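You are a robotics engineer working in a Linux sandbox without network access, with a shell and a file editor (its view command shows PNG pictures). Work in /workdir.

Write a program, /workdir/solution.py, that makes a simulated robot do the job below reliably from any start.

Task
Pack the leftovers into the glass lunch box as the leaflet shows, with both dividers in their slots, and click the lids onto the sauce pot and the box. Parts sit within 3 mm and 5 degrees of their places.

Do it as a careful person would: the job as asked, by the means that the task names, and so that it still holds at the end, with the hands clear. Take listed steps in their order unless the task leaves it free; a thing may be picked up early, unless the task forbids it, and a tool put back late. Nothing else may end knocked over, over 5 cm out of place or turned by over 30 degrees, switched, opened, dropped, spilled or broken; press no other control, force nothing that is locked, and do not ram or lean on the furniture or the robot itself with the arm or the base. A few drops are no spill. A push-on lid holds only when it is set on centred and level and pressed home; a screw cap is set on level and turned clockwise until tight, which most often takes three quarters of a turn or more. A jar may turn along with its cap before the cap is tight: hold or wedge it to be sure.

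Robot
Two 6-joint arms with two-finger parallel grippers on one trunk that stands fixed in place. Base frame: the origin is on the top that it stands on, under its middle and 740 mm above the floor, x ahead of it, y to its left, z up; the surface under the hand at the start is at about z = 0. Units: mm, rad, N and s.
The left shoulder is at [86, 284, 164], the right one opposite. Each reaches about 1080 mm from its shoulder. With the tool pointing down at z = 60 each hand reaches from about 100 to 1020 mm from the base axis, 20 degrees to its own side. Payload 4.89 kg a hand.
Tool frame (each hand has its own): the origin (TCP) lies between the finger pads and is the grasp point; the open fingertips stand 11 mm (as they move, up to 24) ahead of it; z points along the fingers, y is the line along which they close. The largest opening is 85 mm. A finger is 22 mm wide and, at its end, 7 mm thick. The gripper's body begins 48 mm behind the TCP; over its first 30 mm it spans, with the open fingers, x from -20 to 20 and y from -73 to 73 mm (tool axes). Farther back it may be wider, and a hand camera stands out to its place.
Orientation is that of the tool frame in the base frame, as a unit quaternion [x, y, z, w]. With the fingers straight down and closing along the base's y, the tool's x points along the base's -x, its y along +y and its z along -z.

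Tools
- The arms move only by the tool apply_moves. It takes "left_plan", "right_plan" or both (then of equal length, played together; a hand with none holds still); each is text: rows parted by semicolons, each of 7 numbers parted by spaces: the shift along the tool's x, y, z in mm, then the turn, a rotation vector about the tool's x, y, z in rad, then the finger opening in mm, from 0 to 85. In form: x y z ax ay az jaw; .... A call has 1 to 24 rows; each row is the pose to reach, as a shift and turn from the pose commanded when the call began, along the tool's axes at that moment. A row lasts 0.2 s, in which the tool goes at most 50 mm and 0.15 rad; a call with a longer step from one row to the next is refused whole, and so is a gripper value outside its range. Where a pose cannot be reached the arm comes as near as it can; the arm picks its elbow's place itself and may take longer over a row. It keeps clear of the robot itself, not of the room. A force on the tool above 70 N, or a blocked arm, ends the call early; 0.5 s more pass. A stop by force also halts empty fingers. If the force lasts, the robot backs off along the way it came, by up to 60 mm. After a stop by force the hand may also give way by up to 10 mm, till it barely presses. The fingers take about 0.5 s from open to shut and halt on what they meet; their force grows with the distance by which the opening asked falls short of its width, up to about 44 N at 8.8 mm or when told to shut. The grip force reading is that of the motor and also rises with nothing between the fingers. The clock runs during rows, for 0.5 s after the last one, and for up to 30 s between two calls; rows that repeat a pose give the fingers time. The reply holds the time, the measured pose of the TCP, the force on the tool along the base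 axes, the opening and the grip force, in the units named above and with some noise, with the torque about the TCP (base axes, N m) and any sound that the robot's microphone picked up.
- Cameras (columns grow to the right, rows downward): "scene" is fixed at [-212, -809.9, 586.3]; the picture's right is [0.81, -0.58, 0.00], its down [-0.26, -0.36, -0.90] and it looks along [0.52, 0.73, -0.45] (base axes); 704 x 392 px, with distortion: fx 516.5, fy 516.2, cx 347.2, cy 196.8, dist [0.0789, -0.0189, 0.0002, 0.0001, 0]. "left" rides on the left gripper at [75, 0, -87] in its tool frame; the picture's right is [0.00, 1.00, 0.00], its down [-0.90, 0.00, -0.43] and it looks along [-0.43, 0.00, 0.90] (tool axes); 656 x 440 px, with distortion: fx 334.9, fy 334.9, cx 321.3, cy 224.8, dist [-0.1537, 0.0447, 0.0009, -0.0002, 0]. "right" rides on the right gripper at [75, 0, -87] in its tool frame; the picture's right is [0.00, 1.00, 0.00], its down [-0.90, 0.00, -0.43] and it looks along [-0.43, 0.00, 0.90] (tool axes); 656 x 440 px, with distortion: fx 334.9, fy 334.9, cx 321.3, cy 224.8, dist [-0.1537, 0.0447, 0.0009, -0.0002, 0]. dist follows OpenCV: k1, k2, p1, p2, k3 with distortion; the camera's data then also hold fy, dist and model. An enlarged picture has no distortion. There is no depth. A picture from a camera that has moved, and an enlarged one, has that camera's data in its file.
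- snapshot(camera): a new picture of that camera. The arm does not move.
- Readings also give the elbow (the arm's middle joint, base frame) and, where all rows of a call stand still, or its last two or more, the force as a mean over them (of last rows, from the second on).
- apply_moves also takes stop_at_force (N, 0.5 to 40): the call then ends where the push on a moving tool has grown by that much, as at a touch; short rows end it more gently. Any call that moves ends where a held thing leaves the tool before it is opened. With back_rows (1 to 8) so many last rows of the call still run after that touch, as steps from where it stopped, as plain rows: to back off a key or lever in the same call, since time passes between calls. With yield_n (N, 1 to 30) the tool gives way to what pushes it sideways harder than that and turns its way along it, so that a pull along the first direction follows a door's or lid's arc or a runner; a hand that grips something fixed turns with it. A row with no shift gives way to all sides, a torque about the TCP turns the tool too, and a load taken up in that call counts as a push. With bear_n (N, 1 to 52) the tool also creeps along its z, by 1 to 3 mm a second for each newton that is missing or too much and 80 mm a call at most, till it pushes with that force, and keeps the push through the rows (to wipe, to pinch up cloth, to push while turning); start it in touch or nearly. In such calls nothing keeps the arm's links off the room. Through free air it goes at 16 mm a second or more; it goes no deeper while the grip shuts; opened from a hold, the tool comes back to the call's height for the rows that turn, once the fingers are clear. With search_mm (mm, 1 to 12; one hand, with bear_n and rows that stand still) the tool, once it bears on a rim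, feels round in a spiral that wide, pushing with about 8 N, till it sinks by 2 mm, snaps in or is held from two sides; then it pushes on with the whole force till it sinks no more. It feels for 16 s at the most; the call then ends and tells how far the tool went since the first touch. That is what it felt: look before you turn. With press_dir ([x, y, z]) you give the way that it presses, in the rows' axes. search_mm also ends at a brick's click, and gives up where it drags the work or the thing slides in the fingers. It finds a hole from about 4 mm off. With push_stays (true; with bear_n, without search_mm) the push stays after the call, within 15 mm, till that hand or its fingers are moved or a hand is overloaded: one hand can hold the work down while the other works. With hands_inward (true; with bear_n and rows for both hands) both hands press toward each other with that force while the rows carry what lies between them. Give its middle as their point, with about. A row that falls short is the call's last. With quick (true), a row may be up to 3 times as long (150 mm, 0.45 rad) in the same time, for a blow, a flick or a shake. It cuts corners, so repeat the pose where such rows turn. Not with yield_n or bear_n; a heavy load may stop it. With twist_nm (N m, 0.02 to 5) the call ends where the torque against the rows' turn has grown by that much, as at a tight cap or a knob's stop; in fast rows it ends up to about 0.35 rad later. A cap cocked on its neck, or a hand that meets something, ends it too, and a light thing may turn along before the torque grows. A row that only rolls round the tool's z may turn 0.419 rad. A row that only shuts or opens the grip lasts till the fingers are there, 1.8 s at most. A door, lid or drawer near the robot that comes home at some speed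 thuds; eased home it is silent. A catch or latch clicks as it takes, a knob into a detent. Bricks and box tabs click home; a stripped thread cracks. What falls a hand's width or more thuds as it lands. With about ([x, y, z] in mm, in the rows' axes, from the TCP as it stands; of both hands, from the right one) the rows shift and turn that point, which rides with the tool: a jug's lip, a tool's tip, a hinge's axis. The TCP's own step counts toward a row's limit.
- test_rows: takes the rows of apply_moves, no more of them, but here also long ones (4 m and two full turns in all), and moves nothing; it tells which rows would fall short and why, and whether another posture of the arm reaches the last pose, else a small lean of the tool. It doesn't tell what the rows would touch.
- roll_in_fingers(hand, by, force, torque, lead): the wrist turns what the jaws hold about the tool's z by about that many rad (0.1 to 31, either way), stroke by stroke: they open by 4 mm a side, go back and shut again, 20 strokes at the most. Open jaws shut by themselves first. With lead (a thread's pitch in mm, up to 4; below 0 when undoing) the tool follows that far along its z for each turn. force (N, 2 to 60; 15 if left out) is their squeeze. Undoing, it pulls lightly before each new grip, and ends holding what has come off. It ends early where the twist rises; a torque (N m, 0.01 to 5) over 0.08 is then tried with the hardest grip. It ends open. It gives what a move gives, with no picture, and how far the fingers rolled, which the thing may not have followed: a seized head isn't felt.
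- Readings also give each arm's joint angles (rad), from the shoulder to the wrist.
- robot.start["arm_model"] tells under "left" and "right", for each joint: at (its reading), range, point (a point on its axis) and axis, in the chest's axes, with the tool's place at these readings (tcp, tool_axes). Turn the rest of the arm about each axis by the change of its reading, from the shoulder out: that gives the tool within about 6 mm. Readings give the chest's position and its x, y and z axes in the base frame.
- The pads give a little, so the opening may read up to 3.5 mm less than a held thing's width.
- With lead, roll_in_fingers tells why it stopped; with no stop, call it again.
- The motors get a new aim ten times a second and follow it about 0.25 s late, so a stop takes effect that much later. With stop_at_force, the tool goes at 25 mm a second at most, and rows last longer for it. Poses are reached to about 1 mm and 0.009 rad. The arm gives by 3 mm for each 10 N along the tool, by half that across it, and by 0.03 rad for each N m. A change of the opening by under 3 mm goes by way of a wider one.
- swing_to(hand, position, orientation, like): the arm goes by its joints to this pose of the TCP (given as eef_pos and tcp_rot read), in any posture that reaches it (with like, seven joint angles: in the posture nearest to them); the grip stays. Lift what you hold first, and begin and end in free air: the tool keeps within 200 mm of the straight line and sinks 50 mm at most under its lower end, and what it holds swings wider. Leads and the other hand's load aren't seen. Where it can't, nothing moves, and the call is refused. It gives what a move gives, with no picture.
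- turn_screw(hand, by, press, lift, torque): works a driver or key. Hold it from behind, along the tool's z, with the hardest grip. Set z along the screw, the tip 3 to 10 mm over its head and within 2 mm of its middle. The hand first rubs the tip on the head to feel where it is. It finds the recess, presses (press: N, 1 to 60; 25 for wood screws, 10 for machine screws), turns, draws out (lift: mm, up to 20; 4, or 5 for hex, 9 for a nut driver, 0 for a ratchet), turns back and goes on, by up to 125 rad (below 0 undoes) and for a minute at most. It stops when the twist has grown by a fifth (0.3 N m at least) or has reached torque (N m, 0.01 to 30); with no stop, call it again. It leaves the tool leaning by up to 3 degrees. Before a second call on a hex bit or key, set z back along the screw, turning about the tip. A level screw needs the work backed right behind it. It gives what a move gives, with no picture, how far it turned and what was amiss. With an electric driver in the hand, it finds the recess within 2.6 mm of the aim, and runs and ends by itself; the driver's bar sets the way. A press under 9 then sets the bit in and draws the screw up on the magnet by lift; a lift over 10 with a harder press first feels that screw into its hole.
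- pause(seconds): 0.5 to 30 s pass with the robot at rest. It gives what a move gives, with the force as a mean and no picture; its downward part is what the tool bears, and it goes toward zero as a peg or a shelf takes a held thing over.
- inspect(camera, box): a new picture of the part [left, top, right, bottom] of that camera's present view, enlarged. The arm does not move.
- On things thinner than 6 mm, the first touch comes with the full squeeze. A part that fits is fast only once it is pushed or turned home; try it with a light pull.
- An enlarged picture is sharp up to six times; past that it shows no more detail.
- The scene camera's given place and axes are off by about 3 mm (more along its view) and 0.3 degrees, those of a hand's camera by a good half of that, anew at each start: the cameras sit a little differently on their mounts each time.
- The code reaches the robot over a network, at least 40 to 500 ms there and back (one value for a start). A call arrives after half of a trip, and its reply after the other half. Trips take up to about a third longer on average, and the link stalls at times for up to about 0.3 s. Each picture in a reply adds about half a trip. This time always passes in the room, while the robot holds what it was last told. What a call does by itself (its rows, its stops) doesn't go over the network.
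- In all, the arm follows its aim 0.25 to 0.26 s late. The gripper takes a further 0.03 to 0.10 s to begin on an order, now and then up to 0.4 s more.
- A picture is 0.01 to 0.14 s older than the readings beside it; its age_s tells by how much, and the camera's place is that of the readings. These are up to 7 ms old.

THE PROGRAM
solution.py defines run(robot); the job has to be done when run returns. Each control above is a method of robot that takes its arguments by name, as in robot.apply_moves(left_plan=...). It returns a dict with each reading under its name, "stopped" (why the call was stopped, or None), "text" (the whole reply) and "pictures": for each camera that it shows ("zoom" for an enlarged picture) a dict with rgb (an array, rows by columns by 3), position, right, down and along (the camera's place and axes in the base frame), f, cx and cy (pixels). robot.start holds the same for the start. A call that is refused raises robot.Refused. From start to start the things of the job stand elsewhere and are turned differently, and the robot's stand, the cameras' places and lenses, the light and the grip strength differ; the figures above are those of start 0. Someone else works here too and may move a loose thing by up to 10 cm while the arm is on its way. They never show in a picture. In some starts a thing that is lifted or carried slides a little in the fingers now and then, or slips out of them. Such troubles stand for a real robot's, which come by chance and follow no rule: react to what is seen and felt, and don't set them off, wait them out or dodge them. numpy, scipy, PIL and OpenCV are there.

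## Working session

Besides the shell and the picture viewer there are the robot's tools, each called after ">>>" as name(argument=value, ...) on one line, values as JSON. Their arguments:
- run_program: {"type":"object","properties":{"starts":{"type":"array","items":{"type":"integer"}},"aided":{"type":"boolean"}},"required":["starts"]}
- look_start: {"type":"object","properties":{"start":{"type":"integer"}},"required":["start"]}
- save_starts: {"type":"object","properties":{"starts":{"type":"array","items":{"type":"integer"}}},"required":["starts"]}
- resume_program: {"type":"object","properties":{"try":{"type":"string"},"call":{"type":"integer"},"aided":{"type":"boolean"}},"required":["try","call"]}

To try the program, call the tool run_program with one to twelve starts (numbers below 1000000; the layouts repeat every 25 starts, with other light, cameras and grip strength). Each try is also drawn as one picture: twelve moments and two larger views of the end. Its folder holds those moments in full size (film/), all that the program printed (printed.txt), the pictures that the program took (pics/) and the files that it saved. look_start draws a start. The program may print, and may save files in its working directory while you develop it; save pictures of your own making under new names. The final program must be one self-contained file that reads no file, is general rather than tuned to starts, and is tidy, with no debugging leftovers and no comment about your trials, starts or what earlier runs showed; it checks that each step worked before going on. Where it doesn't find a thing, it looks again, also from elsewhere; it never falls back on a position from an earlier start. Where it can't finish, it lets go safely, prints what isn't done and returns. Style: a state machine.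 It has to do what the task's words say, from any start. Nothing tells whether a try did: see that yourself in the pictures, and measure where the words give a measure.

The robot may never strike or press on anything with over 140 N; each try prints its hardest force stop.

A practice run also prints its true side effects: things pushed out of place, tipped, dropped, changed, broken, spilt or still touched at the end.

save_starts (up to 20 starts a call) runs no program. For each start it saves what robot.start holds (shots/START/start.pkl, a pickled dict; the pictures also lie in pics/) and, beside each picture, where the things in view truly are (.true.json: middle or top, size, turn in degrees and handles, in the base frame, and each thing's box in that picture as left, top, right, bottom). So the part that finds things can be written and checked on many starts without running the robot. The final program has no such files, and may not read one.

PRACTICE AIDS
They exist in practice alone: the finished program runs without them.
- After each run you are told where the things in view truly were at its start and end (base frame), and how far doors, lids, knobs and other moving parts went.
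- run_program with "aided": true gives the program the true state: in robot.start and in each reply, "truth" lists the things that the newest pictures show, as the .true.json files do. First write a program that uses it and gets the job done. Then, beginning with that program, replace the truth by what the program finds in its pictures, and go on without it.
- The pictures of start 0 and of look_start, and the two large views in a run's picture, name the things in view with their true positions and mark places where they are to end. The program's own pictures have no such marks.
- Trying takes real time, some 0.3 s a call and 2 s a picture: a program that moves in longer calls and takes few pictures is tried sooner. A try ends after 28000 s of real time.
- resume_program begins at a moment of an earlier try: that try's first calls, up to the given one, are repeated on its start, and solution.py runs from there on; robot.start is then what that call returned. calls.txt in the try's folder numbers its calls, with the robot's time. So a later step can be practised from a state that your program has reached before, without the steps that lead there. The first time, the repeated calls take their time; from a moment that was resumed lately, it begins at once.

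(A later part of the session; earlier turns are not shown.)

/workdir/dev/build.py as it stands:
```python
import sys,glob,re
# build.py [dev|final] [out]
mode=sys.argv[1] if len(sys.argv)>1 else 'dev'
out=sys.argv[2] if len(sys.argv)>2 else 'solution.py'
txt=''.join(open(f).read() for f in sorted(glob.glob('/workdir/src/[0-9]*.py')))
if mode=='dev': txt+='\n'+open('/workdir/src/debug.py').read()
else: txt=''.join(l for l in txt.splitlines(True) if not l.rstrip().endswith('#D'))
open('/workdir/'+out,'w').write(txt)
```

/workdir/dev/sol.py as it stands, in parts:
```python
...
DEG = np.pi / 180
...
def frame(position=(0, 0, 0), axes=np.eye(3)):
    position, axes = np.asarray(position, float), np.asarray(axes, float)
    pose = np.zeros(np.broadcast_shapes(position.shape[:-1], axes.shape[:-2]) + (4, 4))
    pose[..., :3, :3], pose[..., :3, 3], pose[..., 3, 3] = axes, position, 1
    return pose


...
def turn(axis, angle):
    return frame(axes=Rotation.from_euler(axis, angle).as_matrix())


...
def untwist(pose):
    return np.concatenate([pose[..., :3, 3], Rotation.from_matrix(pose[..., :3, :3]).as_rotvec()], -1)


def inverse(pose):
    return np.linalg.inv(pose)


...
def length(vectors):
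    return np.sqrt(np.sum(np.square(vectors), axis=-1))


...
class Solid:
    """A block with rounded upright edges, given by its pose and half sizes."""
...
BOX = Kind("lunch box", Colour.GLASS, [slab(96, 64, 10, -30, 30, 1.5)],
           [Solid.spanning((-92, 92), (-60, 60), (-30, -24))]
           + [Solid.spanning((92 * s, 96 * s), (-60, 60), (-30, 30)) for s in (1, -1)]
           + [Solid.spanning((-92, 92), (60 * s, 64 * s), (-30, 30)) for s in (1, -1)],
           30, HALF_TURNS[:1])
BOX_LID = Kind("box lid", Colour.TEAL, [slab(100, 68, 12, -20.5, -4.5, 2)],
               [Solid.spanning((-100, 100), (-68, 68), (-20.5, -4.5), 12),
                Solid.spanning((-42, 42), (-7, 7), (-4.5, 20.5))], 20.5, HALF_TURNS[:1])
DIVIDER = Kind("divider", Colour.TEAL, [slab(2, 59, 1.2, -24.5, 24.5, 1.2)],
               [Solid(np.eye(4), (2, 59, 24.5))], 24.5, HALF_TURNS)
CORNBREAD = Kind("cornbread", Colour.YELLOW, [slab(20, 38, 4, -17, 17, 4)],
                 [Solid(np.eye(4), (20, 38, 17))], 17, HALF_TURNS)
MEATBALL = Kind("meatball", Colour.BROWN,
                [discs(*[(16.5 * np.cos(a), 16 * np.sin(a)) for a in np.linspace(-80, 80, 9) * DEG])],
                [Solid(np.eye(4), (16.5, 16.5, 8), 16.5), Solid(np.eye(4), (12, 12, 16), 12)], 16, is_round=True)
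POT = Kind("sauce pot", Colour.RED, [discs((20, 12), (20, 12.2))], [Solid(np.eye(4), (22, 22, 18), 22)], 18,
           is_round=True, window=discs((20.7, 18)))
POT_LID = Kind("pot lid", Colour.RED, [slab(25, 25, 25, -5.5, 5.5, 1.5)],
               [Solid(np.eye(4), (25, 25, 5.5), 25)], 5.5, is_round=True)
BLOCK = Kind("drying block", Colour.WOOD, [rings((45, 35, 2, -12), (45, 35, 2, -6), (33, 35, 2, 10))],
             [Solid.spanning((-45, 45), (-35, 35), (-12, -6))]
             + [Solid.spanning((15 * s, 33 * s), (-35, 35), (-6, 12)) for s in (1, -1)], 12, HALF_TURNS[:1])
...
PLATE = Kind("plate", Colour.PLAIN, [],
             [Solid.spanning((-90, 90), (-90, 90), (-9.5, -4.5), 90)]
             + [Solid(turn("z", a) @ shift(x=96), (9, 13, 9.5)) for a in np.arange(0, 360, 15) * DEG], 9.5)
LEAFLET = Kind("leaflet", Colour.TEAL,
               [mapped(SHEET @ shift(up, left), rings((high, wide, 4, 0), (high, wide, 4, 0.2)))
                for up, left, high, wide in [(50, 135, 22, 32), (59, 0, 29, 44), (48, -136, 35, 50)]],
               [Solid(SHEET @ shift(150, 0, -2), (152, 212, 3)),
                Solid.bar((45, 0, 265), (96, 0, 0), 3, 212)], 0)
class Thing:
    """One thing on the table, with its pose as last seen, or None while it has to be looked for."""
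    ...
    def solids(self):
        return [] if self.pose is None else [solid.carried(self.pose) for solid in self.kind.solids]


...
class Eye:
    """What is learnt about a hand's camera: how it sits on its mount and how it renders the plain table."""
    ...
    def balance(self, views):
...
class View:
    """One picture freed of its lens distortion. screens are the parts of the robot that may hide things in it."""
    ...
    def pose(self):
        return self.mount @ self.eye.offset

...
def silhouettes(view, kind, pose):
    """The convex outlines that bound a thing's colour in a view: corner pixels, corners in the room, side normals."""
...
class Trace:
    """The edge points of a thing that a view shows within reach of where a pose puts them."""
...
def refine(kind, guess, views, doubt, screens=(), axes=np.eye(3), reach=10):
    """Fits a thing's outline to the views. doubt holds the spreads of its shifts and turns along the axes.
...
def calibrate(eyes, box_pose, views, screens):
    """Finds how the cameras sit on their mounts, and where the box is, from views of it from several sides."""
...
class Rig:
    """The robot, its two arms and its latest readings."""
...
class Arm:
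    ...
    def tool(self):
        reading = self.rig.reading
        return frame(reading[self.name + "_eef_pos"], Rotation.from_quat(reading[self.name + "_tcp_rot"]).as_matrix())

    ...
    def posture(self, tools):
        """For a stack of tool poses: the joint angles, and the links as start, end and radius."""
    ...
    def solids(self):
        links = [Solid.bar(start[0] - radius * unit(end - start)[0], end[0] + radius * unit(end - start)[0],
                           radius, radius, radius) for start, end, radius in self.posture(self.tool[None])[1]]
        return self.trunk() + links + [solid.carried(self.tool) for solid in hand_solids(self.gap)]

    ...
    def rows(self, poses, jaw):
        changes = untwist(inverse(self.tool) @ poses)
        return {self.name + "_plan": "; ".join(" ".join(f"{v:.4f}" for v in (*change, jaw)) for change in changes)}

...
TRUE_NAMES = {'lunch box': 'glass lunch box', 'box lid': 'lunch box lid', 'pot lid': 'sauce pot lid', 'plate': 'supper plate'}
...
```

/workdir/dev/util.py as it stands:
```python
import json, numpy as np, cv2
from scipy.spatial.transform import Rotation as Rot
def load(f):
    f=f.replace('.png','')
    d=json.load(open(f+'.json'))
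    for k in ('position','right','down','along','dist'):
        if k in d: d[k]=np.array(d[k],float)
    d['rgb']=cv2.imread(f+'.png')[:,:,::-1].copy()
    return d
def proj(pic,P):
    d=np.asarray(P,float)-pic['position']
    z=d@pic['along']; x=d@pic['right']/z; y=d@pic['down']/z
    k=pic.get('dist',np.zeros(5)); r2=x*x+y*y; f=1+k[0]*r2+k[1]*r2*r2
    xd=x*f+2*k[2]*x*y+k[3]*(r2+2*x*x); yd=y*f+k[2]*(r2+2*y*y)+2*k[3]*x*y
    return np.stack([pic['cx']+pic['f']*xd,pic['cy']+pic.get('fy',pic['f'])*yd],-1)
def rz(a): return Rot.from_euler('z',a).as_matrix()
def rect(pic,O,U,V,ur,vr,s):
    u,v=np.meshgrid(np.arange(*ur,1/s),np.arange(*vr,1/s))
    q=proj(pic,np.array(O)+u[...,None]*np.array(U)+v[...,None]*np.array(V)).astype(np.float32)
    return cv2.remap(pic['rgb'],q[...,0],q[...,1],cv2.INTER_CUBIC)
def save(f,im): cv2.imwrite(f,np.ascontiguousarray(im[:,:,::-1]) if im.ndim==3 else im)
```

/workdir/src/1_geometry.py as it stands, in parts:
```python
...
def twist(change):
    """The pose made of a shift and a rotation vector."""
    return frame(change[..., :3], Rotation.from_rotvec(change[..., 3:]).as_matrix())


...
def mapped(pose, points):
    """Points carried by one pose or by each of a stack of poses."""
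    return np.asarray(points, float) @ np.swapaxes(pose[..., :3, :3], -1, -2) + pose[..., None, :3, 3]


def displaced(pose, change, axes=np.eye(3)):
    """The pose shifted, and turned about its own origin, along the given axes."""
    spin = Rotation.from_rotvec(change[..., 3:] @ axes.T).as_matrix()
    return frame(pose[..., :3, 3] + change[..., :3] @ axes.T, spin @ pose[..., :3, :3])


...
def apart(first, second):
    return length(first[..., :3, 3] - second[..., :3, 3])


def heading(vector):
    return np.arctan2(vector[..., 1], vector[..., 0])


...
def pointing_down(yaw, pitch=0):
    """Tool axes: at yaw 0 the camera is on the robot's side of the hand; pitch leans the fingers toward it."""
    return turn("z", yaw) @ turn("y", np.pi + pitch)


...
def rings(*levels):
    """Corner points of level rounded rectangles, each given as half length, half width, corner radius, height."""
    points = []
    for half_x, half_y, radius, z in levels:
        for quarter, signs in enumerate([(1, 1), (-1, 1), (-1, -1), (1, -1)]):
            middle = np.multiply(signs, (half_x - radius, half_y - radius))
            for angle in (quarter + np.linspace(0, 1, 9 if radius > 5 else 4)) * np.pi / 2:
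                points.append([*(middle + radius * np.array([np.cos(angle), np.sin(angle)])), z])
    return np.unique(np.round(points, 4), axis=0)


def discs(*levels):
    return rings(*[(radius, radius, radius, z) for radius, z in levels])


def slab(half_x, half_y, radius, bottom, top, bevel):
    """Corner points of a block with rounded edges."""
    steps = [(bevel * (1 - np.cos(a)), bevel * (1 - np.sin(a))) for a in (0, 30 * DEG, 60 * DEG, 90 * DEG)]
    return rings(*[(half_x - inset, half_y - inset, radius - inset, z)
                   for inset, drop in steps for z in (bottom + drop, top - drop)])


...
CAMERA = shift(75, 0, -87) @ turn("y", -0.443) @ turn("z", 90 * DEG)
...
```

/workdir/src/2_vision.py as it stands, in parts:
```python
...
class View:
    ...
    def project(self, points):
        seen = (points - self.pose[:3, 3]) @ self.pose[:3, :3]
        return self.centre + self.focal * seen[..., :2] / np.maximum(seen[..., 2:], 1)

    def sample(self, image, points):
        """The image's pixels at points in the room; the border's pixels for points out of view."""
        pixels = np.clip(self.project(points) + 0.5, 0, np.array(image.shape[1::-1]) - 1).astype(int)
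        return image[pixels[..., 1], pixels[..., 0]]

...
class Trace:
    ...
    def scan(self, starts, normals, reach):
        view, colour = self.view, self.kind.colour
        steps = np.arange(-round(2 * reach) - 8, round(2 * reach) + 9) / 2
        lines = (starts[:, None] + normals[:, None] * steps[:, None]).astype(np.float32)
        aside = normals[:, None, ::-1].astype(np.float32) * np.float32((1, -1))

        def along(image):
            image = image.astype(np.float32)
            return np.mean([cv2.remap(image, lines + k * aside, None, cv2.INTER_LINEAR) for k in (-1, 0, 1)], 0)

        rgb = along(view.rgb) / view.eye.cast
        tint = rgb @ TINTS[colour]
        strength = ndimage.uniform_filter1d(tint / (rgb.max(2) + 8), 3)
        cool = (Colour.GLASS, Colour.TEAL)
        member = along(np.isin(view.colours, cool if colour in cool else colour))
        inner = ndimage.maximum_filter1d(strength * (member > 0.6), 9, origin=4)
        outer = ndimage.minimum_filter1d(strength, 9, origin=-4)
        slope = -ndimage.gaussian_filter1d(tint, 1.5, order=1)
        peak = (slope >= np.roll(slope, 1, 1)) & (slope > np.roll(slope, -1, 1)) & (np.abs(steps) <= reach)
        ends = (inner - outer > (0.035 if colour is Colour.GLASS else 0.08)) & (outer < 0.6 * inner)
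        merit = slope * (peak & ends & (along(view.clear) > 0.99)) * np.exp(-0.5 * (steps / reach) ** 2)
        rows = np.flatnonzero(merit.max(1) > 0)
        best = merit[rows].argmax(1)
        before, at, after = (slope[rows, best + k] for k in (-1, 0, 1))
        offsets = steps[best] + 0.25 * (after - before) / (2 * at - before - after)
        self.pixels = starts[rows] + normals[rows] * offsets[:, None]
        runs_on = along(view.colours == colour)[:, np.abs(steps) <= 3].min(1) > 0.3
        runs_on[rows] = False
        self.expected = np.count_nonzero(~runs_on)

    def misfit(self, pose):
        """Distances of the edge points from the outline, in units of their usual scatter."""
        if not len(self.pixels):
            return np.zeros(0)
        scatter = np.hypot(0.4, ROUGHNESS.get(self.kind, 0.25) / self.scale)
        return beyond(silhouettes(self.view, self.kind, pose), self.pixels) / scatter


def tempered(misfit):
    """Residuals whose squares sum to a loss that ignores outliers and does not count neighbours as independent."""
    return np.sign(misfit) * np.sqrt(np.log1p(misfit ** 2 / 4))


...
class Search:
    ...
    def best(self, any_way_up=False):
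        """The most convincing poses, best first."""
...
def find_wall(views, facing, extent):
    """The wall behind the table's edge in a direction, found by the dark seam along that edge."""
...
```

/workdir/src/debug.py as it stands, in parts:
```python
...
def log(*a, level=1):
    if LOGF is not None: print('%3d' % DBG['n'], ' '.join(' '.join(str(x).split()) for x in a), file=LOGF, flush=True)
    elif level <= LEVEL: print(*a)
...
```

```bash
cd /workdir && grep -E "view|test|TROUBLE" runs/013_start8/log.txt | cut -c1-200 | paste - - | awk '{$1="";print}' | cut -c1-230 | head -40; sed -n 1,6p runs/013_start8/log.txt; ls runs/013_start8/pics | head -12
cat > dev/rep.py <<'E'
import sys,glob,json,time,pickle; sys.path.insert(0,'/workdir/dev')
import util, sol as S
from sol import *
KINDS={k.name:k for k in (BOX,BOX_LID,DIVIDER,CORNBREAD,MEATBALL,POT,POT_LID,BLOCK,PLATE,LEAFLET)}
def looks(d):
    out=[]; f=open(d+'/looks.pkl','rb'); fs=sorted((x for x in glob.glob(d+'/pics/*.png') if '/000_' not in x),key=lambda x:int(x.split('/')[-1].split('_')[0]))
    while True:
        try: out.append(pickle.load(f))
        except EOFError: break
    for L,x in zip(out,fs[-len(out):] if len(fs)>len(out) else fs): L['file']=x
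    return out
def view(L,eye=None):
    if eye is None: eye=Eye(); eye.offset=L['offset']; eye.cast=L['cast']
    p=dict(L['pic']); p['rgb']=cv2.imread(L['file'])[:,:,::-1]
    return View(p,eye,[Solid(*s) for s in L['screens']])
def truth_things(Ls):
    T={}
    for L in Ls:
        for t in L['truth']: T[t['name'],tuple(t['centre'])]=t
    inv={v:k for k,v in TRUE_NAMES.items()}; out=[]
    for t in T.values():
        k=KINDS.get(inv.get(t['name'],t['name']))
        if k is None: continue
        th=Thing(k); th.pose=frame(t['centre'])@turn('z',(t['yaw']+90*(k is LEAFLET))*DEG)
        if k is LEAFLET: th.pose[2,3]=0
        elif k.rest%1: th.pose[2,3]-=.5
        out.append(th)
    return out
def overlay(v,kind,pose,tr=None,size=330,pad=14):
    o=silhouettes(v,kind,pose); c=o[0][0]; lo=c.min(0)-pad; hi=c.max(0)+pad; sc=size/(hi-lo).max(); mid=(lo+hi)/2
    M=np.array([[sc,0,size/2-sc*mid[0]],[0,sc,size/2-sc*mid[1]]]); im=cv2.warpAffine(np.clip(v.rgb*1.25,0,255),M,(size,size),flags=cv2.INTER_LINEAR).astype(np.uint8)
    for c,_,_ in o: cv2.polylines(im,[np.round((c*sc+M[:,2])*16).astype(np.int32)],True,(255,255,0),1,cv2.LINE_AA,4)
    if tr is not None:
        for p in tr.pixels: cv2.circle(im,tuple(int(x) for x in np.round((p*sc+M[:,2])*16)),16,(255,0,255),-1,cv2.LINE_AA,4)
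    return im
def grid(ims,cols,f='/workdir/pics/a.png'):
    ims=list(ims)+[0*ims[0]]*(-len(ims)%cols); util.save(f,np.vstack([np.hstack(ims[i:i+cols]) for i in range(0,len(ims),cols)]))
E
cat > dev/t7.py <<'E'
from rep import *
ims=[]
for d in ('runs/013_start1','runs/013_start8'):
    Ls=looks(d); eyes={'left':Eye(),'right':Eye()}; V=[view(L,eyes[L['arm']]) for L in Ls]
    eyes['left'].balance(V[:4]); eyes['right'].balance(V[4:8]); things=truth_things(Ls[:8])
    box=[t for t in things if t.kind is BOX][0]; sc=[s for t in things if t is not box for s in t.solids()]
    def aimed(t): return [v for v,L in zip(V[8:],Ls[8:]) if abs((inverse(L['tool'])@t.pose)[1,3])<4 and length((inverse(L['tool'])@t.pose)[:3,3])<170]
    bv=aimed(box)
    for h in eyes:
        vs=[v for v in bv if v.eye is eyes[h]]; p=calibrate([eyes[h]],box.pose,vs,sc); print(h,len(vs),untwist(inverse(box.pose)@p).round(3),(untwist(eyes[h].offset)*[1,1,1,1e3,1e3,1e3]).round(2))
    p=calibrate(list(eyes.values()),box.pose,bv+V[:8],sc); print('all',untwist(inverse(box.pose)@p).round(3),[(untwist(e.offset)*[1,1,1,1e3,1e3,1e3]).round(2) for e in eyes.values()]); box.pose=p
    for v in bv:
        q,a=refine(BOX,p,[v],(3,3,0,0,0,.05),sc); print('   single',untwist(inverse(p)@q)[[0,1,5]].round(3),round(a,2),end='')
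    print()
    for t in things:
        vs=aimed(t)
        if len(vs)<2 or t.kind in(BLOCK,PLATE,LEAFLET): continue
        sc=[s for o in things if o is not t for s in o.solids()]
        q,a=refine(t.kind,t.pose,vs,(3,3,0,0,0,.05),sc); print(t.kind.name,len(vs),untwist(inverse(t.pose)@q)[[0,1,5]].round(3),round(a,2))
        if d[-1]=='1': ims+=[overlay(v,t.kind,q,Trace(v,t.kind,q,4,sc)) for v in (vs[0],vs[-1])]
grid(ims,6)
E
python3 dev/t7.py
```

```text
 view glass lunch box -135 60 19 test every row is in reach
 view glass lunch box -45 60 22 test every row is in reach
 view glass lunch box 45 60 25 test every row is in reach
 view glass lunch box 135 -99 27 view divider 120 32
 test every row is in reach 30 view divider 0 32
 test every row is in reach 33 view divider -120 32
 test every row is in reach 36 view divider -90 21
 test every row is in reach 39 view divider 90 60
 test left hand would fall short: row 10, 11 (row 10: joint 6 at its end (1 is at the shoulder); short by 3.0 mm and 1.047 rad; another posture of the arm reaches the last pose) 40 view cornbread 120 -27
 view cornbread 0 -27 40 view cornbread -120 -28
 view cornbread -90 -173 40 view cornbread 90 59
 test left hand would fall short: row 10, 11 (row 10: joint 6 at its end (1 is at the shoulder); short by 7.0 mm and 1.676 rad; another posture of the arm reaches the last pose) 41 view meatball 120 60
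 test left hand would fall short: row 9, 10, 11 (row 9: joint 6 at its end (1 is at the shoulder); short by 3.0 mm and 1.361 rad; another posture of the arm reaches the last pose) 42 view meatball 0 60
 test every row is in reach 45 view meatball -120 60
 test every row is in reach 48 view meatball -90 60
 test every row is in reach 51 view meatball 90 60
 test left hand would fall short: row 10, 11 (row 10: joint 6 at its end (1 is at the shoulder); short by 2.0 mm and 0.942 rad; another posture of the arm reaches the last pose) 53 view glass lunch box -135 -99
 view glass lunch box -45 60 54 test every row is in reach
 view glass lunch box 45 60 57 test every row is in reach
 view glass lunch box 135 60 60 test every row is in reach
 view sauce pot 120 60 63 test every row is in reach
 view sauce pot 0 60 66 test every row is in reach
 view sauce pot -120 60 69 test every row is in reach
 view sauce pot -90 60 72 test every row is in reach
 view sauce pot 90 60 75 test right hand would fall short: row 10, 11 (row 10: joint 6 at its end (1 is at the shoulder); short by 4.0 mm and 1.466 rad; another posture of the arm reaches the last pose)
 view sauce pot lid 120 60 76 test right hand would fall short: row 9, 10, 11 (row 9: joint 6 at its end (1 is at the shoulder); short by 15.0 mm and 2.461 rad; another posture of the arm reaches the last pose)
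 view sauce pot lid 0 60 77 test every row is in reach
 view sauce pot lid -120 60 80 test every row is in reach
 view sauce pot lid -90 -1 83 test right hand would fall short: row 6, 7 (row 6: the arm would meet the other arm; short by 10.0 mm and 0.07 rad; no clear posture reaches the last pose from here; it does with the tool turned b
 view sauce pot lid 90 60 84 test right hand would fall short: row 9, 10, 11 (row 9: joint 6 at its end (1 is at the shoulder); short by 4.0 mm and 2.81 rad; another posture of the arm reaches the last pose)
 view lunch box lid 120 24 85 test right hand would fall short: row 8, 9, 10, 11 (row 8: joint 6 at its end (1 is at the shoulder); short by 19.0 mm and 2.164 rad; another posture of the arm reaches the last pose)
 view lunch box lid 0 1 86 test every row is in reach
 view lunch box lid -120 15 87 test right hand would fall short: row 10, 11 (row 10: the arm would meet the robot's body; short by 5.0 mm and 0.017 rad; no clear posture reaches the last pose from here; it does with the tool tu
 view lunch box lid -90 60 88 test every row is in reach
 view lunch box lid 90 -25
  1 mv l 1.8 6 [400.0, 320.6, 427.9] F [0.7, 0.7, 0.4] g 85.1 0.1 left joints allow a turn about the tool's z of: [2.967, -3.142]
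  2 mv r 4.7 11 [399.5, -320.0, 428.3] F [0.8, -0.4, -0.3] g 85.2 0.1 right joints allow a turn about the tool's z of: [3.142, -2.967]
  3 mv l 6.3 5 [339.9, 299.6, 431.2] F [0.0, 0.5, -0.2] g 85.1 0.1 left joints allow a turn about the tool's z of: [2.967, -2.967]
  5 mv l 8.6 7 [398.9, 80.3, 430.9] F [0.2, 0.5, -0.1] g 85.1 0.1 left joints allow a turn about the tool's z of: [3.316, -2.618]
  7 mv l 10.5 5 [400.5, 79.9, 429.6] F [-0.6, -0.2, -0.7] g 85.1 0.1 left joints allow a turn about the tool's z of: [3.491, -2.443]
  9 mv l 12.8 7 [398.6, 319.8, 429.7] F [0.7, -0.7, -1.3] g 85.1 0.0 left joints allow a turn about the tool's z of: [2.967, -3.142]
000_left.json
000_left.png
000_right.json
000_right.png
000_scene.json
000_scene.png
005_left.json
005_left.png
007_left.json
007_left.png
009_left.json
009_left.png
left 3 [-0.726 -0.482  0.     0.     0.     0.005] [-0.88  0.01 -3.27  5.41  2.97  1.45]
right 3 [ 0.076 -0.682  0.     0.     0.     0.005] [-1.33  0.57 -2.87  2.15  2.02  1.53]
all [-0.449 -0.56   0.     0.     0.     0.005] [array([-1.  , -0.62, -3.25,  2.86,  3.8 ,  1.17]), array([-0.74,  0.08, -3.52,  0.09, -0.12,  0.43])]
   single [-0.161  0.13   0.   ] 0.95   single [-0.123 -0.257  0.002] 0.98   single [-0.437  0.199 -0.   ] 0.98   single [ 0.405 -0.241  0.001] 0.99   single [ 0.059 -0.054 -0.001] 0.99   single [ 0.878 -0.145 -0.   ] 1.0
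lunch box 6 [ 0.016 -0.032  0.   ] 0.93
cornbread 2 [0.031 0.89  0.007] 1.0
sauce pot 5 [-0.831  0.044 -0.005] 0.87
pot lid 4 [-0.074  0.55  -0.005] 0.92
box lid 4 [ 1.293 -0.065 -0.   ] 0.41
left 3 [-0.459  0.797  0.     0.     0.    -0.003] [-1.99  0.15 -4.96  1.22 -1.2   0.4 ]
right 3 [-1.112  0.623  0.     0.     0.    -0.   ] [ 2.22 -0.86 -1.75 -0.92  2.33 -0.26]
all [-0.745  0.73   0.     0.     0.    -0.001] [array([-2.74, -0.37, -5.09, -0.89,  2.16, -0.52]), array([ 2.43, -0.49, -1.9 ,  1.02,  1.52, -0.2 ])]
   single [0.192 0.249 0.   ] 0.99   single [ 0.333 -0.019 -0.   ] 1.0   single [ 0.296 -0.078  0.   ] 0.99   single [-0.198 -0.125 -0.001] 0.99   single [-0.151 -0.121  0.001] 0.97   single [-0.606  0.011  0.001] 0.98
lunch box 6 [-0.016 -0.027  0.   ] 0.97
divider 4 [0.7   0.213 0.006] 0.97
meatball 3 [0.531 0.694 0.004] 0.98
sauce pot 4 [ 0.883 -0.518  0.01 ] 0.99
pot lid 2 [-0.038  1.442  0.014] 0.81
```

```bash
cd /workdir && cat > dev/t8.py <<'E'
from rep import *
def box(p): BOX.hulls=[rings((p[0],p[1],p[2],p[3]),(p[0]-.6,p[1]-.6,p[2]-.6,p[3]+1.4),(p[0]-2,p[1]-2,p[2]-2,p[3]+2),(p[0]-p[4],p[1]-p[4],p[2],p[5]))]
def lid(p): BOX_LID.hulls=[rings((p[0],p[1],p[2],p[3]),(p[0]-.6,p[1]-.6,p[2]-.6,p[3]+1.4),(p[0]-2,p[1]-2,p[2]-2,p[3]+2),(p[0]-p[4],p[1]-p[4],p[2],p[5]))]
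def pot(p): POT.hulls=[discs((p[0],p[1]),(p[0],p[1]+.2))]; POT.window=discs((p[2],p[3]))
def plid(p): POT_LID.hulls=[discs((p[0],-5.5),(p[1],p[2]),(p[1]-p[3]*.3,p[2]+p[3]*.7),(p[1]-p[3],p[2]+p[3]))]
def div(p): DIVIDER.hulls=[slab(p[0],p[1],1.2,-24.5,p[2],1.2)]
def corn(p): CORNBREAD.hulls=[slab(p[0],p[1],p[3],-17,p[2],p[3])]
def ball(p): MEATBALL.hulls=[discs(*[(p[0]*np.cos(a),p[2]+p[1]*np.sin(a)) for a in np.linspace(-80,80,9)*DEG])]
SH={BOX:(box,[95.5,63.5,10,28,0,-29]),BOX_LID:(lid,[99,67,12,-10,0,-20]),POT:(pot,[20,12,20.7,18]),POT_LID:(plid,[25,25,3.5,2]),DIVIDER:(div,[2,59,24.5]),CORNBREAD:(corn,[20,38,17,4]),MEATBALL:(ball,[16.5,16,0])}
EY=[];TH=[]
for d in ['runs/013_start1','runs/013_start8']+sys.argv[1:]:
    Ls=looks(d); eyes={'left':Eye(),'right':Eye()}; V=[view(L,eyes[L['arm']]) for L in Ls]
    eyes['left'].balance(V[:4]); eyes['right'].balance(V[4:8]); things=truth_things(Ls[:8]); EY+=eyes.values()
    for t in things:
        if t.kind in SH:
            vs=[v for v in V if (v.sample(v.clear,mapped(t.pose,t.kind.hulls[0]))>0).mean()>.6]; vs.sort(key=lambda v:apart(v.pose,t.pose))
            vs=vs[:7]+(vs[7::4] if t.kind is BOX else [])
            if vs and apart(vs[0].pose,t.pose)<300: TH.append((t,vs,[s for o in things if o is not t for s in o.solids()]))
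x=np.zeros(6*len(EY)+3*len(TH)+sum(len(v[1]) for v in SH.values()))
def adopt(x):
    for e,o in zip(EY,x[:6*len(EY)].reshape(-1,6)): e.offset=twist(o*[1.5,1.5,2,.003,.003,.003])
    i=6*len(EY); P=[]
    for t,_,_ in TH: P.append(displaced(t.pose,np.array([x[i]*.3,x[i+1]*.3,0,0,0,x[i+2]*.005]))); i+=3
    for k,(f,p) in SH.items(): f(p+2*x[i:i+len(p)]); i+=len(p)
    return P
for reach in (5,3,2):
    P=adopt(x); TR=[[Trace(v,t.kind,p,reach+(t.kind is MEATBALL),sc) for v in vs] for (t,vs,sc),p in zip(TH,P)]
    def res(x):
        P=adopt(x); return np.concatenate([x]+[tempered(tr.misfit(p)) for T,p in zip(TR,P) for tr in T])
    x=least_squares(res,x,max_nfev=6).x
P=adopt(x)
for e in EY: print((untwist(e.offset)*[1,1,1,1e3,1e3,1e3]).round(2))
for (t,vs,sc),p,T in zip(TH,P,TR): print(t.kind.name,len(vs),(p-t.pose)[:2,3].round(2),'mad',np.median(np.abs(np.concatenate([tr.misfit(p) for tr in T]))).round(2),end='; ')
i=6*len(EY)+3*len(TH); print()
for k,(f,p) in SH.items(): print(k.name,(p+2*x[i:i+len(p)]).round(2)); i+=len(p)
ims=[];seen=set()
for (t,vs,sc),p,T in list(zip(TH,P,TR))[::-1]:
    if t.kind in seen or len(vs)<5: continue
    seen.add(t.kind); ims+=[overlay(vs[j],t.kind,p,T[j],320) for j in ((0,2,4) if t.kind in(BOX_LID,POT_LID,MEATBALL,DIVIDER) else (0,3))]
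grid(ims,6)
E
time python3 dev/t8.py
```

```text
[-0.68 -0.98 -1.68  2.52  2.37  1.49]
[-1.98 -0.26 -0.97  0.98  4.14  0.72]
[-2.53  0.24 -3.69  3.07  0.7   0.24]
[ 2.24 -0.8  -0.32  1.86  1.7   1.02]
lunch box 10 [-0.13 -0.7 ] mad 0.72; divider 7 [ 0.01 -0.79] mad 0.65; meatball 7 [-0.27 -0.5 ] mad 0.86; cornbread 7 [ 0.04 -0.71] mad 0.66; sauce pot 7 [ 0.47 -0.69] mad 0.87; pot lid 7 [ 0.06 -0.4 ] mad 0.59; box lid 7 [ 0.63 -1.73] mad 1.38; lunch box 9 [ 0.61 -0.79] mad 0.76; divider 7 [-0.12 -0.64] mad 0.41; divider 7 [ 0.29 -0.66] mad 0.36; meatball 7 [-0.09 -0.47] mad 0.57; meatball 7 [-0.01 -0.53] mad 0.78; sauce pot 7 [ 0.8  -0.32] mad 0.72; pot lid 7 [ 0.58 -0.88] mad 0.7; box lid 7 [-0.14 -0.89] mad 0.93; 
lunch box [ 95.5  63.5  10.   28.    0.  -29. ]
box lid [ 99.  67.  12. -10.   0. -20.]
sauce pot [20.  12.  20.7 18. ]
pot lid [25.  25.   3.5  2. ]
divider [ 2.  59.  24.5]
cornbread [20. 38. 17.  4.]
meatball [16.5 16.   0. ]
real	0m41.173s
user	0m43.578s
sys	0m0.504s
```

View /workdir/pics/a.png

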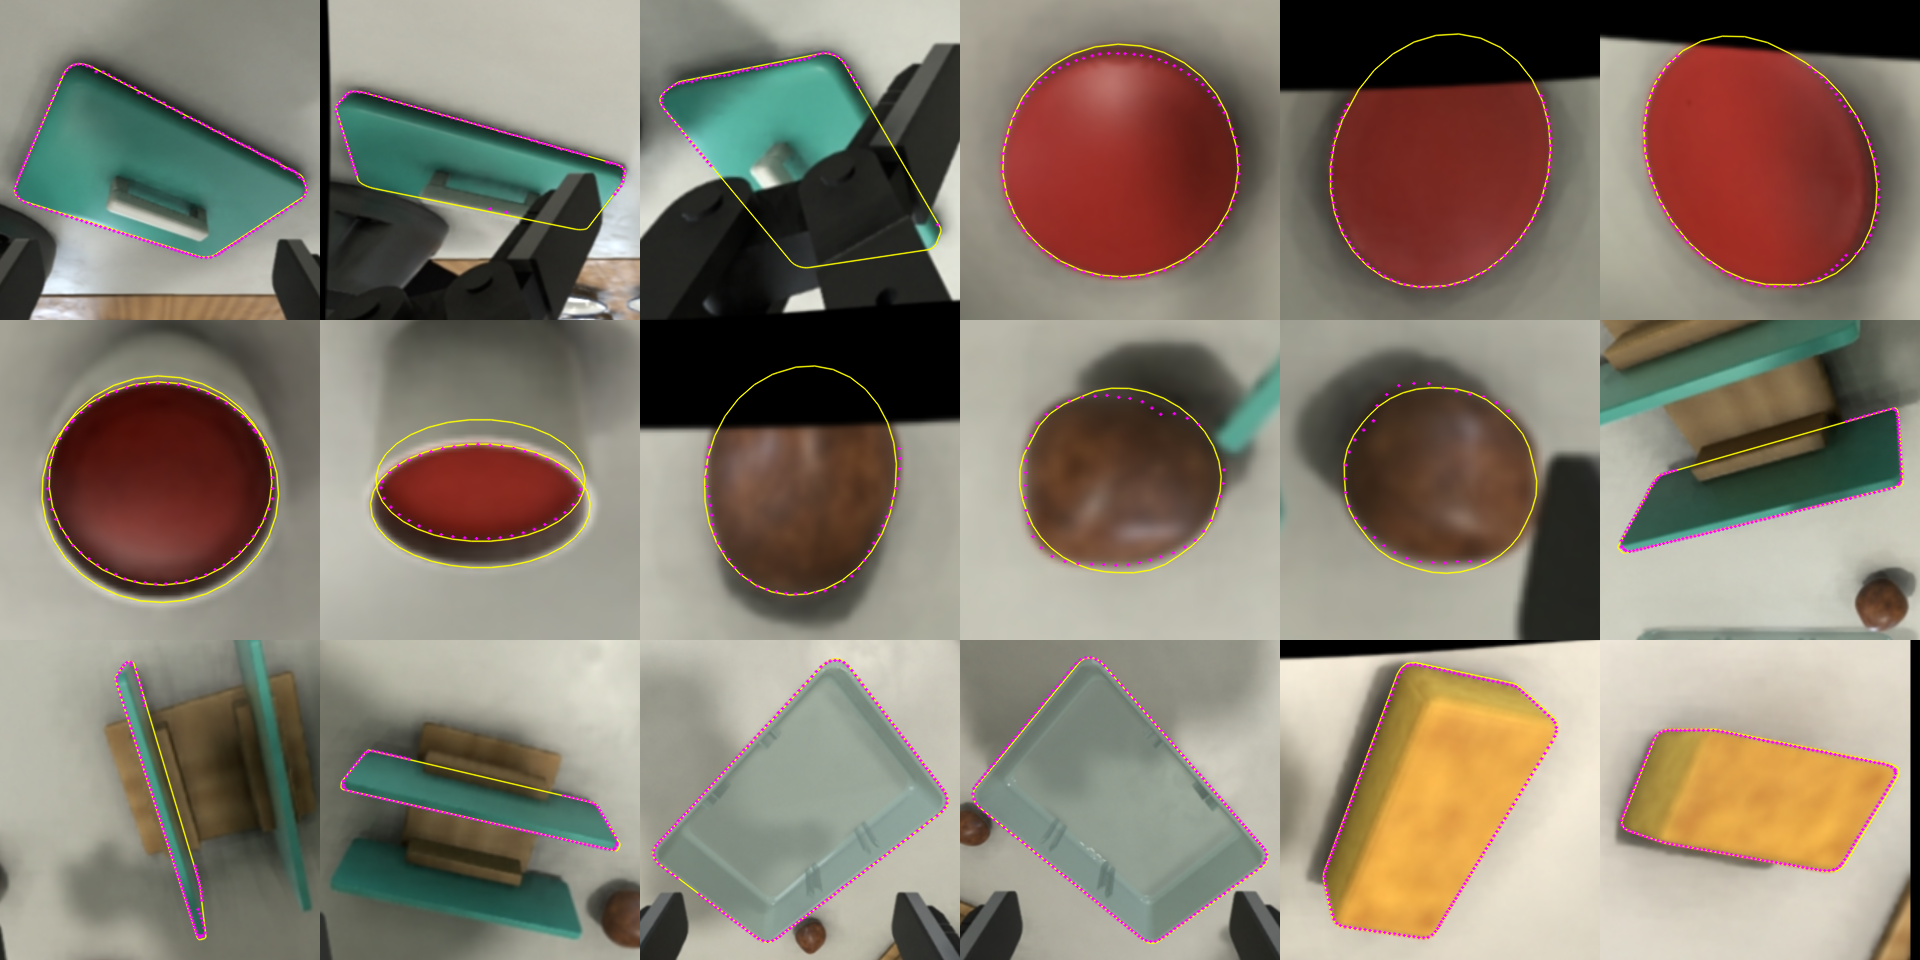

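```bash
cd /workdir && python3 - <<'E'
f='src/2_vision.py'; s=open(f).read()
s=s.replace("slope = -ndimage.gaussian_filter1d(tint, 1.5, order=1)","slope = -ndimage.gaussian_filter1d(strength, 1.2, order=1)")
a=s.index("        best = merit[rows].argmax(1)"); b=s.index("        self.pixels = starts")
s=s[:a]+'''        best = merit[rows].argmax(1)
        across = tint[rows[:, None], best[:, None] + np.arange(-3, 6)]
        filled = (across - across[:, -1:]) / np.maximum(across[:, :1] - across[:, -1:], 1)
        offsets = steps[best] - 1.75 + np.clip(filled, 0, 1).sum(1) / 2
'''+s[b:]
open(f,'w').write(s)
f='src/1_geometry.py'; s=open(f).read()
s=s.replace("    return np.unique(np.round(points, 4), axis=0)","    return np.array(points)[np.unique(np.round(points, 3), axis=0, return_index=True)[1]]")
open(f,'w').write(s)
E
python3 dev/build.py dev dev/sol.py; sed -i 's/max_nfev=6/max_nfev=10/' dev/t8.py; time python3 dev/t8.py
```

```text
[-0.78 -0.65 -2.5   2.64  2.43  1.31]
[-1.68  0.11 -2.11  0.25  2.72 -0.33]
[-2.41  0.24 -4.41  1.73  0.46 -2.06]
[ 2.31 -0.43 -1.48  1.64  1.67 -0.14]
lunch box 10 [-0.02 -0.54] mad 0.55; divider 7 [-0.07 -0.45] mad 0.75; meatball 7 [-0.18 -0.34] mad 0.8; cornbread 7 [ 0.07 -0.76] mad 0.33; sauce pot 7 [ 0.31 -0.89] mad 0.6; pot lid 7 [ 0.   -0.37] mad 0.37; box lid 7 [ 0.58 -1.12] mad 0.51; lunch box 9 [ 0.73 -0.66] mad 0.47; divider 7 [-0.21 -0.53] mad 0.47; divider 7 [ 0.17 -0.62] mad 0.38; meatball 7 [-0.08 -0.64] mad 0.55; meatball 7 [-0.34 -0.68] mad 0.69; sauce pot 7 [ 0.73 -0.35] mad 0.52; pot lid 7 [ 0.37 -0.64] mad 0.55; box lid 7 [ 0.44 -0.27] mad 0.71; 
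lunch box [ 96.14  64.18  12.36  28.28   0.73 -26.99]
box lid [ 99.98  67.98  15.32  -8.58   1.02 -19.16]
sauce pot [20.52 12.2  20.23 18.57]
pot lid [24.86 25.47  4.28  0.74]
divider [ 2.18 58.77 24.84]
cornbread [20.17 37.98 17.18  4.12]
meatball [16.6  15.52 -0.33]
real	1m3.122s
user	1m6.793s
sys	0m0.652s
```

```bash
cd /workdir && cat > dev/t9.py <<'E'
from rep import *
def fing(f):
    p=util.load(f); v=View(p,Eye(),[]); T=v.mount@inverse(CAMERA); g=v.rgb[...,1]
    def edge(P,d):
        q=v.project(mapped(T,P)); t=np.arange(-14,14,.25); L=(q[:,None]+t[:,None]*np.array(d)).astype(np.float32)
        return t,L,cv2.remap(g,L,None,cv2.INTER_CUBIC)
    o=[]
    for s in(1,-1):
        t,L,pr=edge([(x,42.5*s,10.7) for x in(-3,0,3)],(-s,0)); a=t[ndimage.gaussian_filter1d(pr.mean(0),3,order=1).argmax()]
        t,L,pr=edge([(11,45.5*s+a/3+y,10.7) for y in(-.5,0,.5)],(0,-1)); b=t[ndimage.gaussian_filter1d(np.log(pr.mean(0)),3,order=1).argmax()]
        o.append((-s*a,-b))
    o=np.array(o); k=120.5/v.focal
    return np.array([-o[:,0].mean()*k,-o[:,1].mean()*k,-(o[0,0]-o[1,0])*k*120.5/85])
A=[]
for st in range(15):
    for h in('left','right'):
        r=fing(f'shots/{st}/pics/000_{h}.png'); A.append(r)
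        if st in(1,8): print(st,h,r.round(2))
A=np.array(A); print(np.median(A,0),A.mean(0),A.std(0)); print(A[:,2].round(1))
E
python3 dev/t9.py
```

```text
1 left [-0.27 -3.19  3.06]
1 right [-1.3  -1.26  3.19]
8 left [-2.07 -1.12  5.36]
8 right [ 2.61 -3.46  2.04]
[-0.13492834 -2.001437    0.63760253] [-0.05247213 -2.03591868  0.46332451] [1.25997796 1.44218101 2.74302179]
[ 2.3 -3.3  3.1  3.2 -3.6  2.7  2.   3.6  1.9 -5.1  0.8  0.3  6.2 -1.7 -2.8 -1.   5.4  2.  -2.   2.   0.4  2.9 -1.3  0.5  2.3  1.4 -1.8 -2.4 -3.1 -1. ]
```

```bash
cd /workdir && cat > dev/t10.py <<'E'
from rep import *
class R: start=pickle.load(open('shots/1/start.pkl','rb'))
rig=Rig(R); L=rig.arms[0]
for a in rig.arms: print(a.posture(a.tool[None])[0].round(3),R.start[a.name+'_joint angles'])
for p in ((494.6,518.1,128.8),(499.8,533.5,35.9),(497.2,531.4,74.2)):
    j,links=L.posture((frame(p)@pointing_down(0))[None]); print([(e[0].round().tolist(),round(max(s[0,1],e[0,1])+r)) for s,e,r in links[2:4]])
Ls=looks('runs/013_start1'); V=[view(l) for l in Ls[:8]]; w=find_wall(V,90*DEG,(-650,-150)); print(length(w.pose[:3,3])-200,heading(w.pose[:3,0])/DEG)
v=V[3]; print(v.pose[:3,3]); print([(y,int(v.sample(v.rgb[...,2],np.array([[x,y,0.] for x in range(400,500,5)])).mean())) for y in range(640,730,4)])
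E
python3 dev/t10.py
```

```text
[[-0.36   0.16   1.475  1.634  1.571 -0.36 ]] [-0.361, 0.159, 0.0, 1.475, 1.634, 1.571, -0.361]
[[0.537 0.166 1.39  1.556 1.571 0.537]] [0.538, 0.166, 0.0, 1.391, 1.557, 1.571, 0.538]
[([344.0, 577.0, 371.0], 619), ([408.0, 468.0, 371.0], 637)]
[([348.0, 589.0, 278.0], 631), ([415.0, 481.0, 278.0], 648)]
[([345.0, 587.0, 316.0], 629), ([412.0, 479.0, 316.0], 646)]
630.0 89.99999999999999
[325.6 320.  516.8]
[(640, 41), (644, 47), (648, 64), (652, 71), (656, 76), (660, 80), (664, 82), (668, 85), (672, 87), (676, 90), (680, 91), (684, 91), (688, 92), (692, 93), (696, 94), (700, 94), (704, 95), (708, 95), (712, 96), (716, 96), (720, 96), (724, 96), (728, 96)]
```

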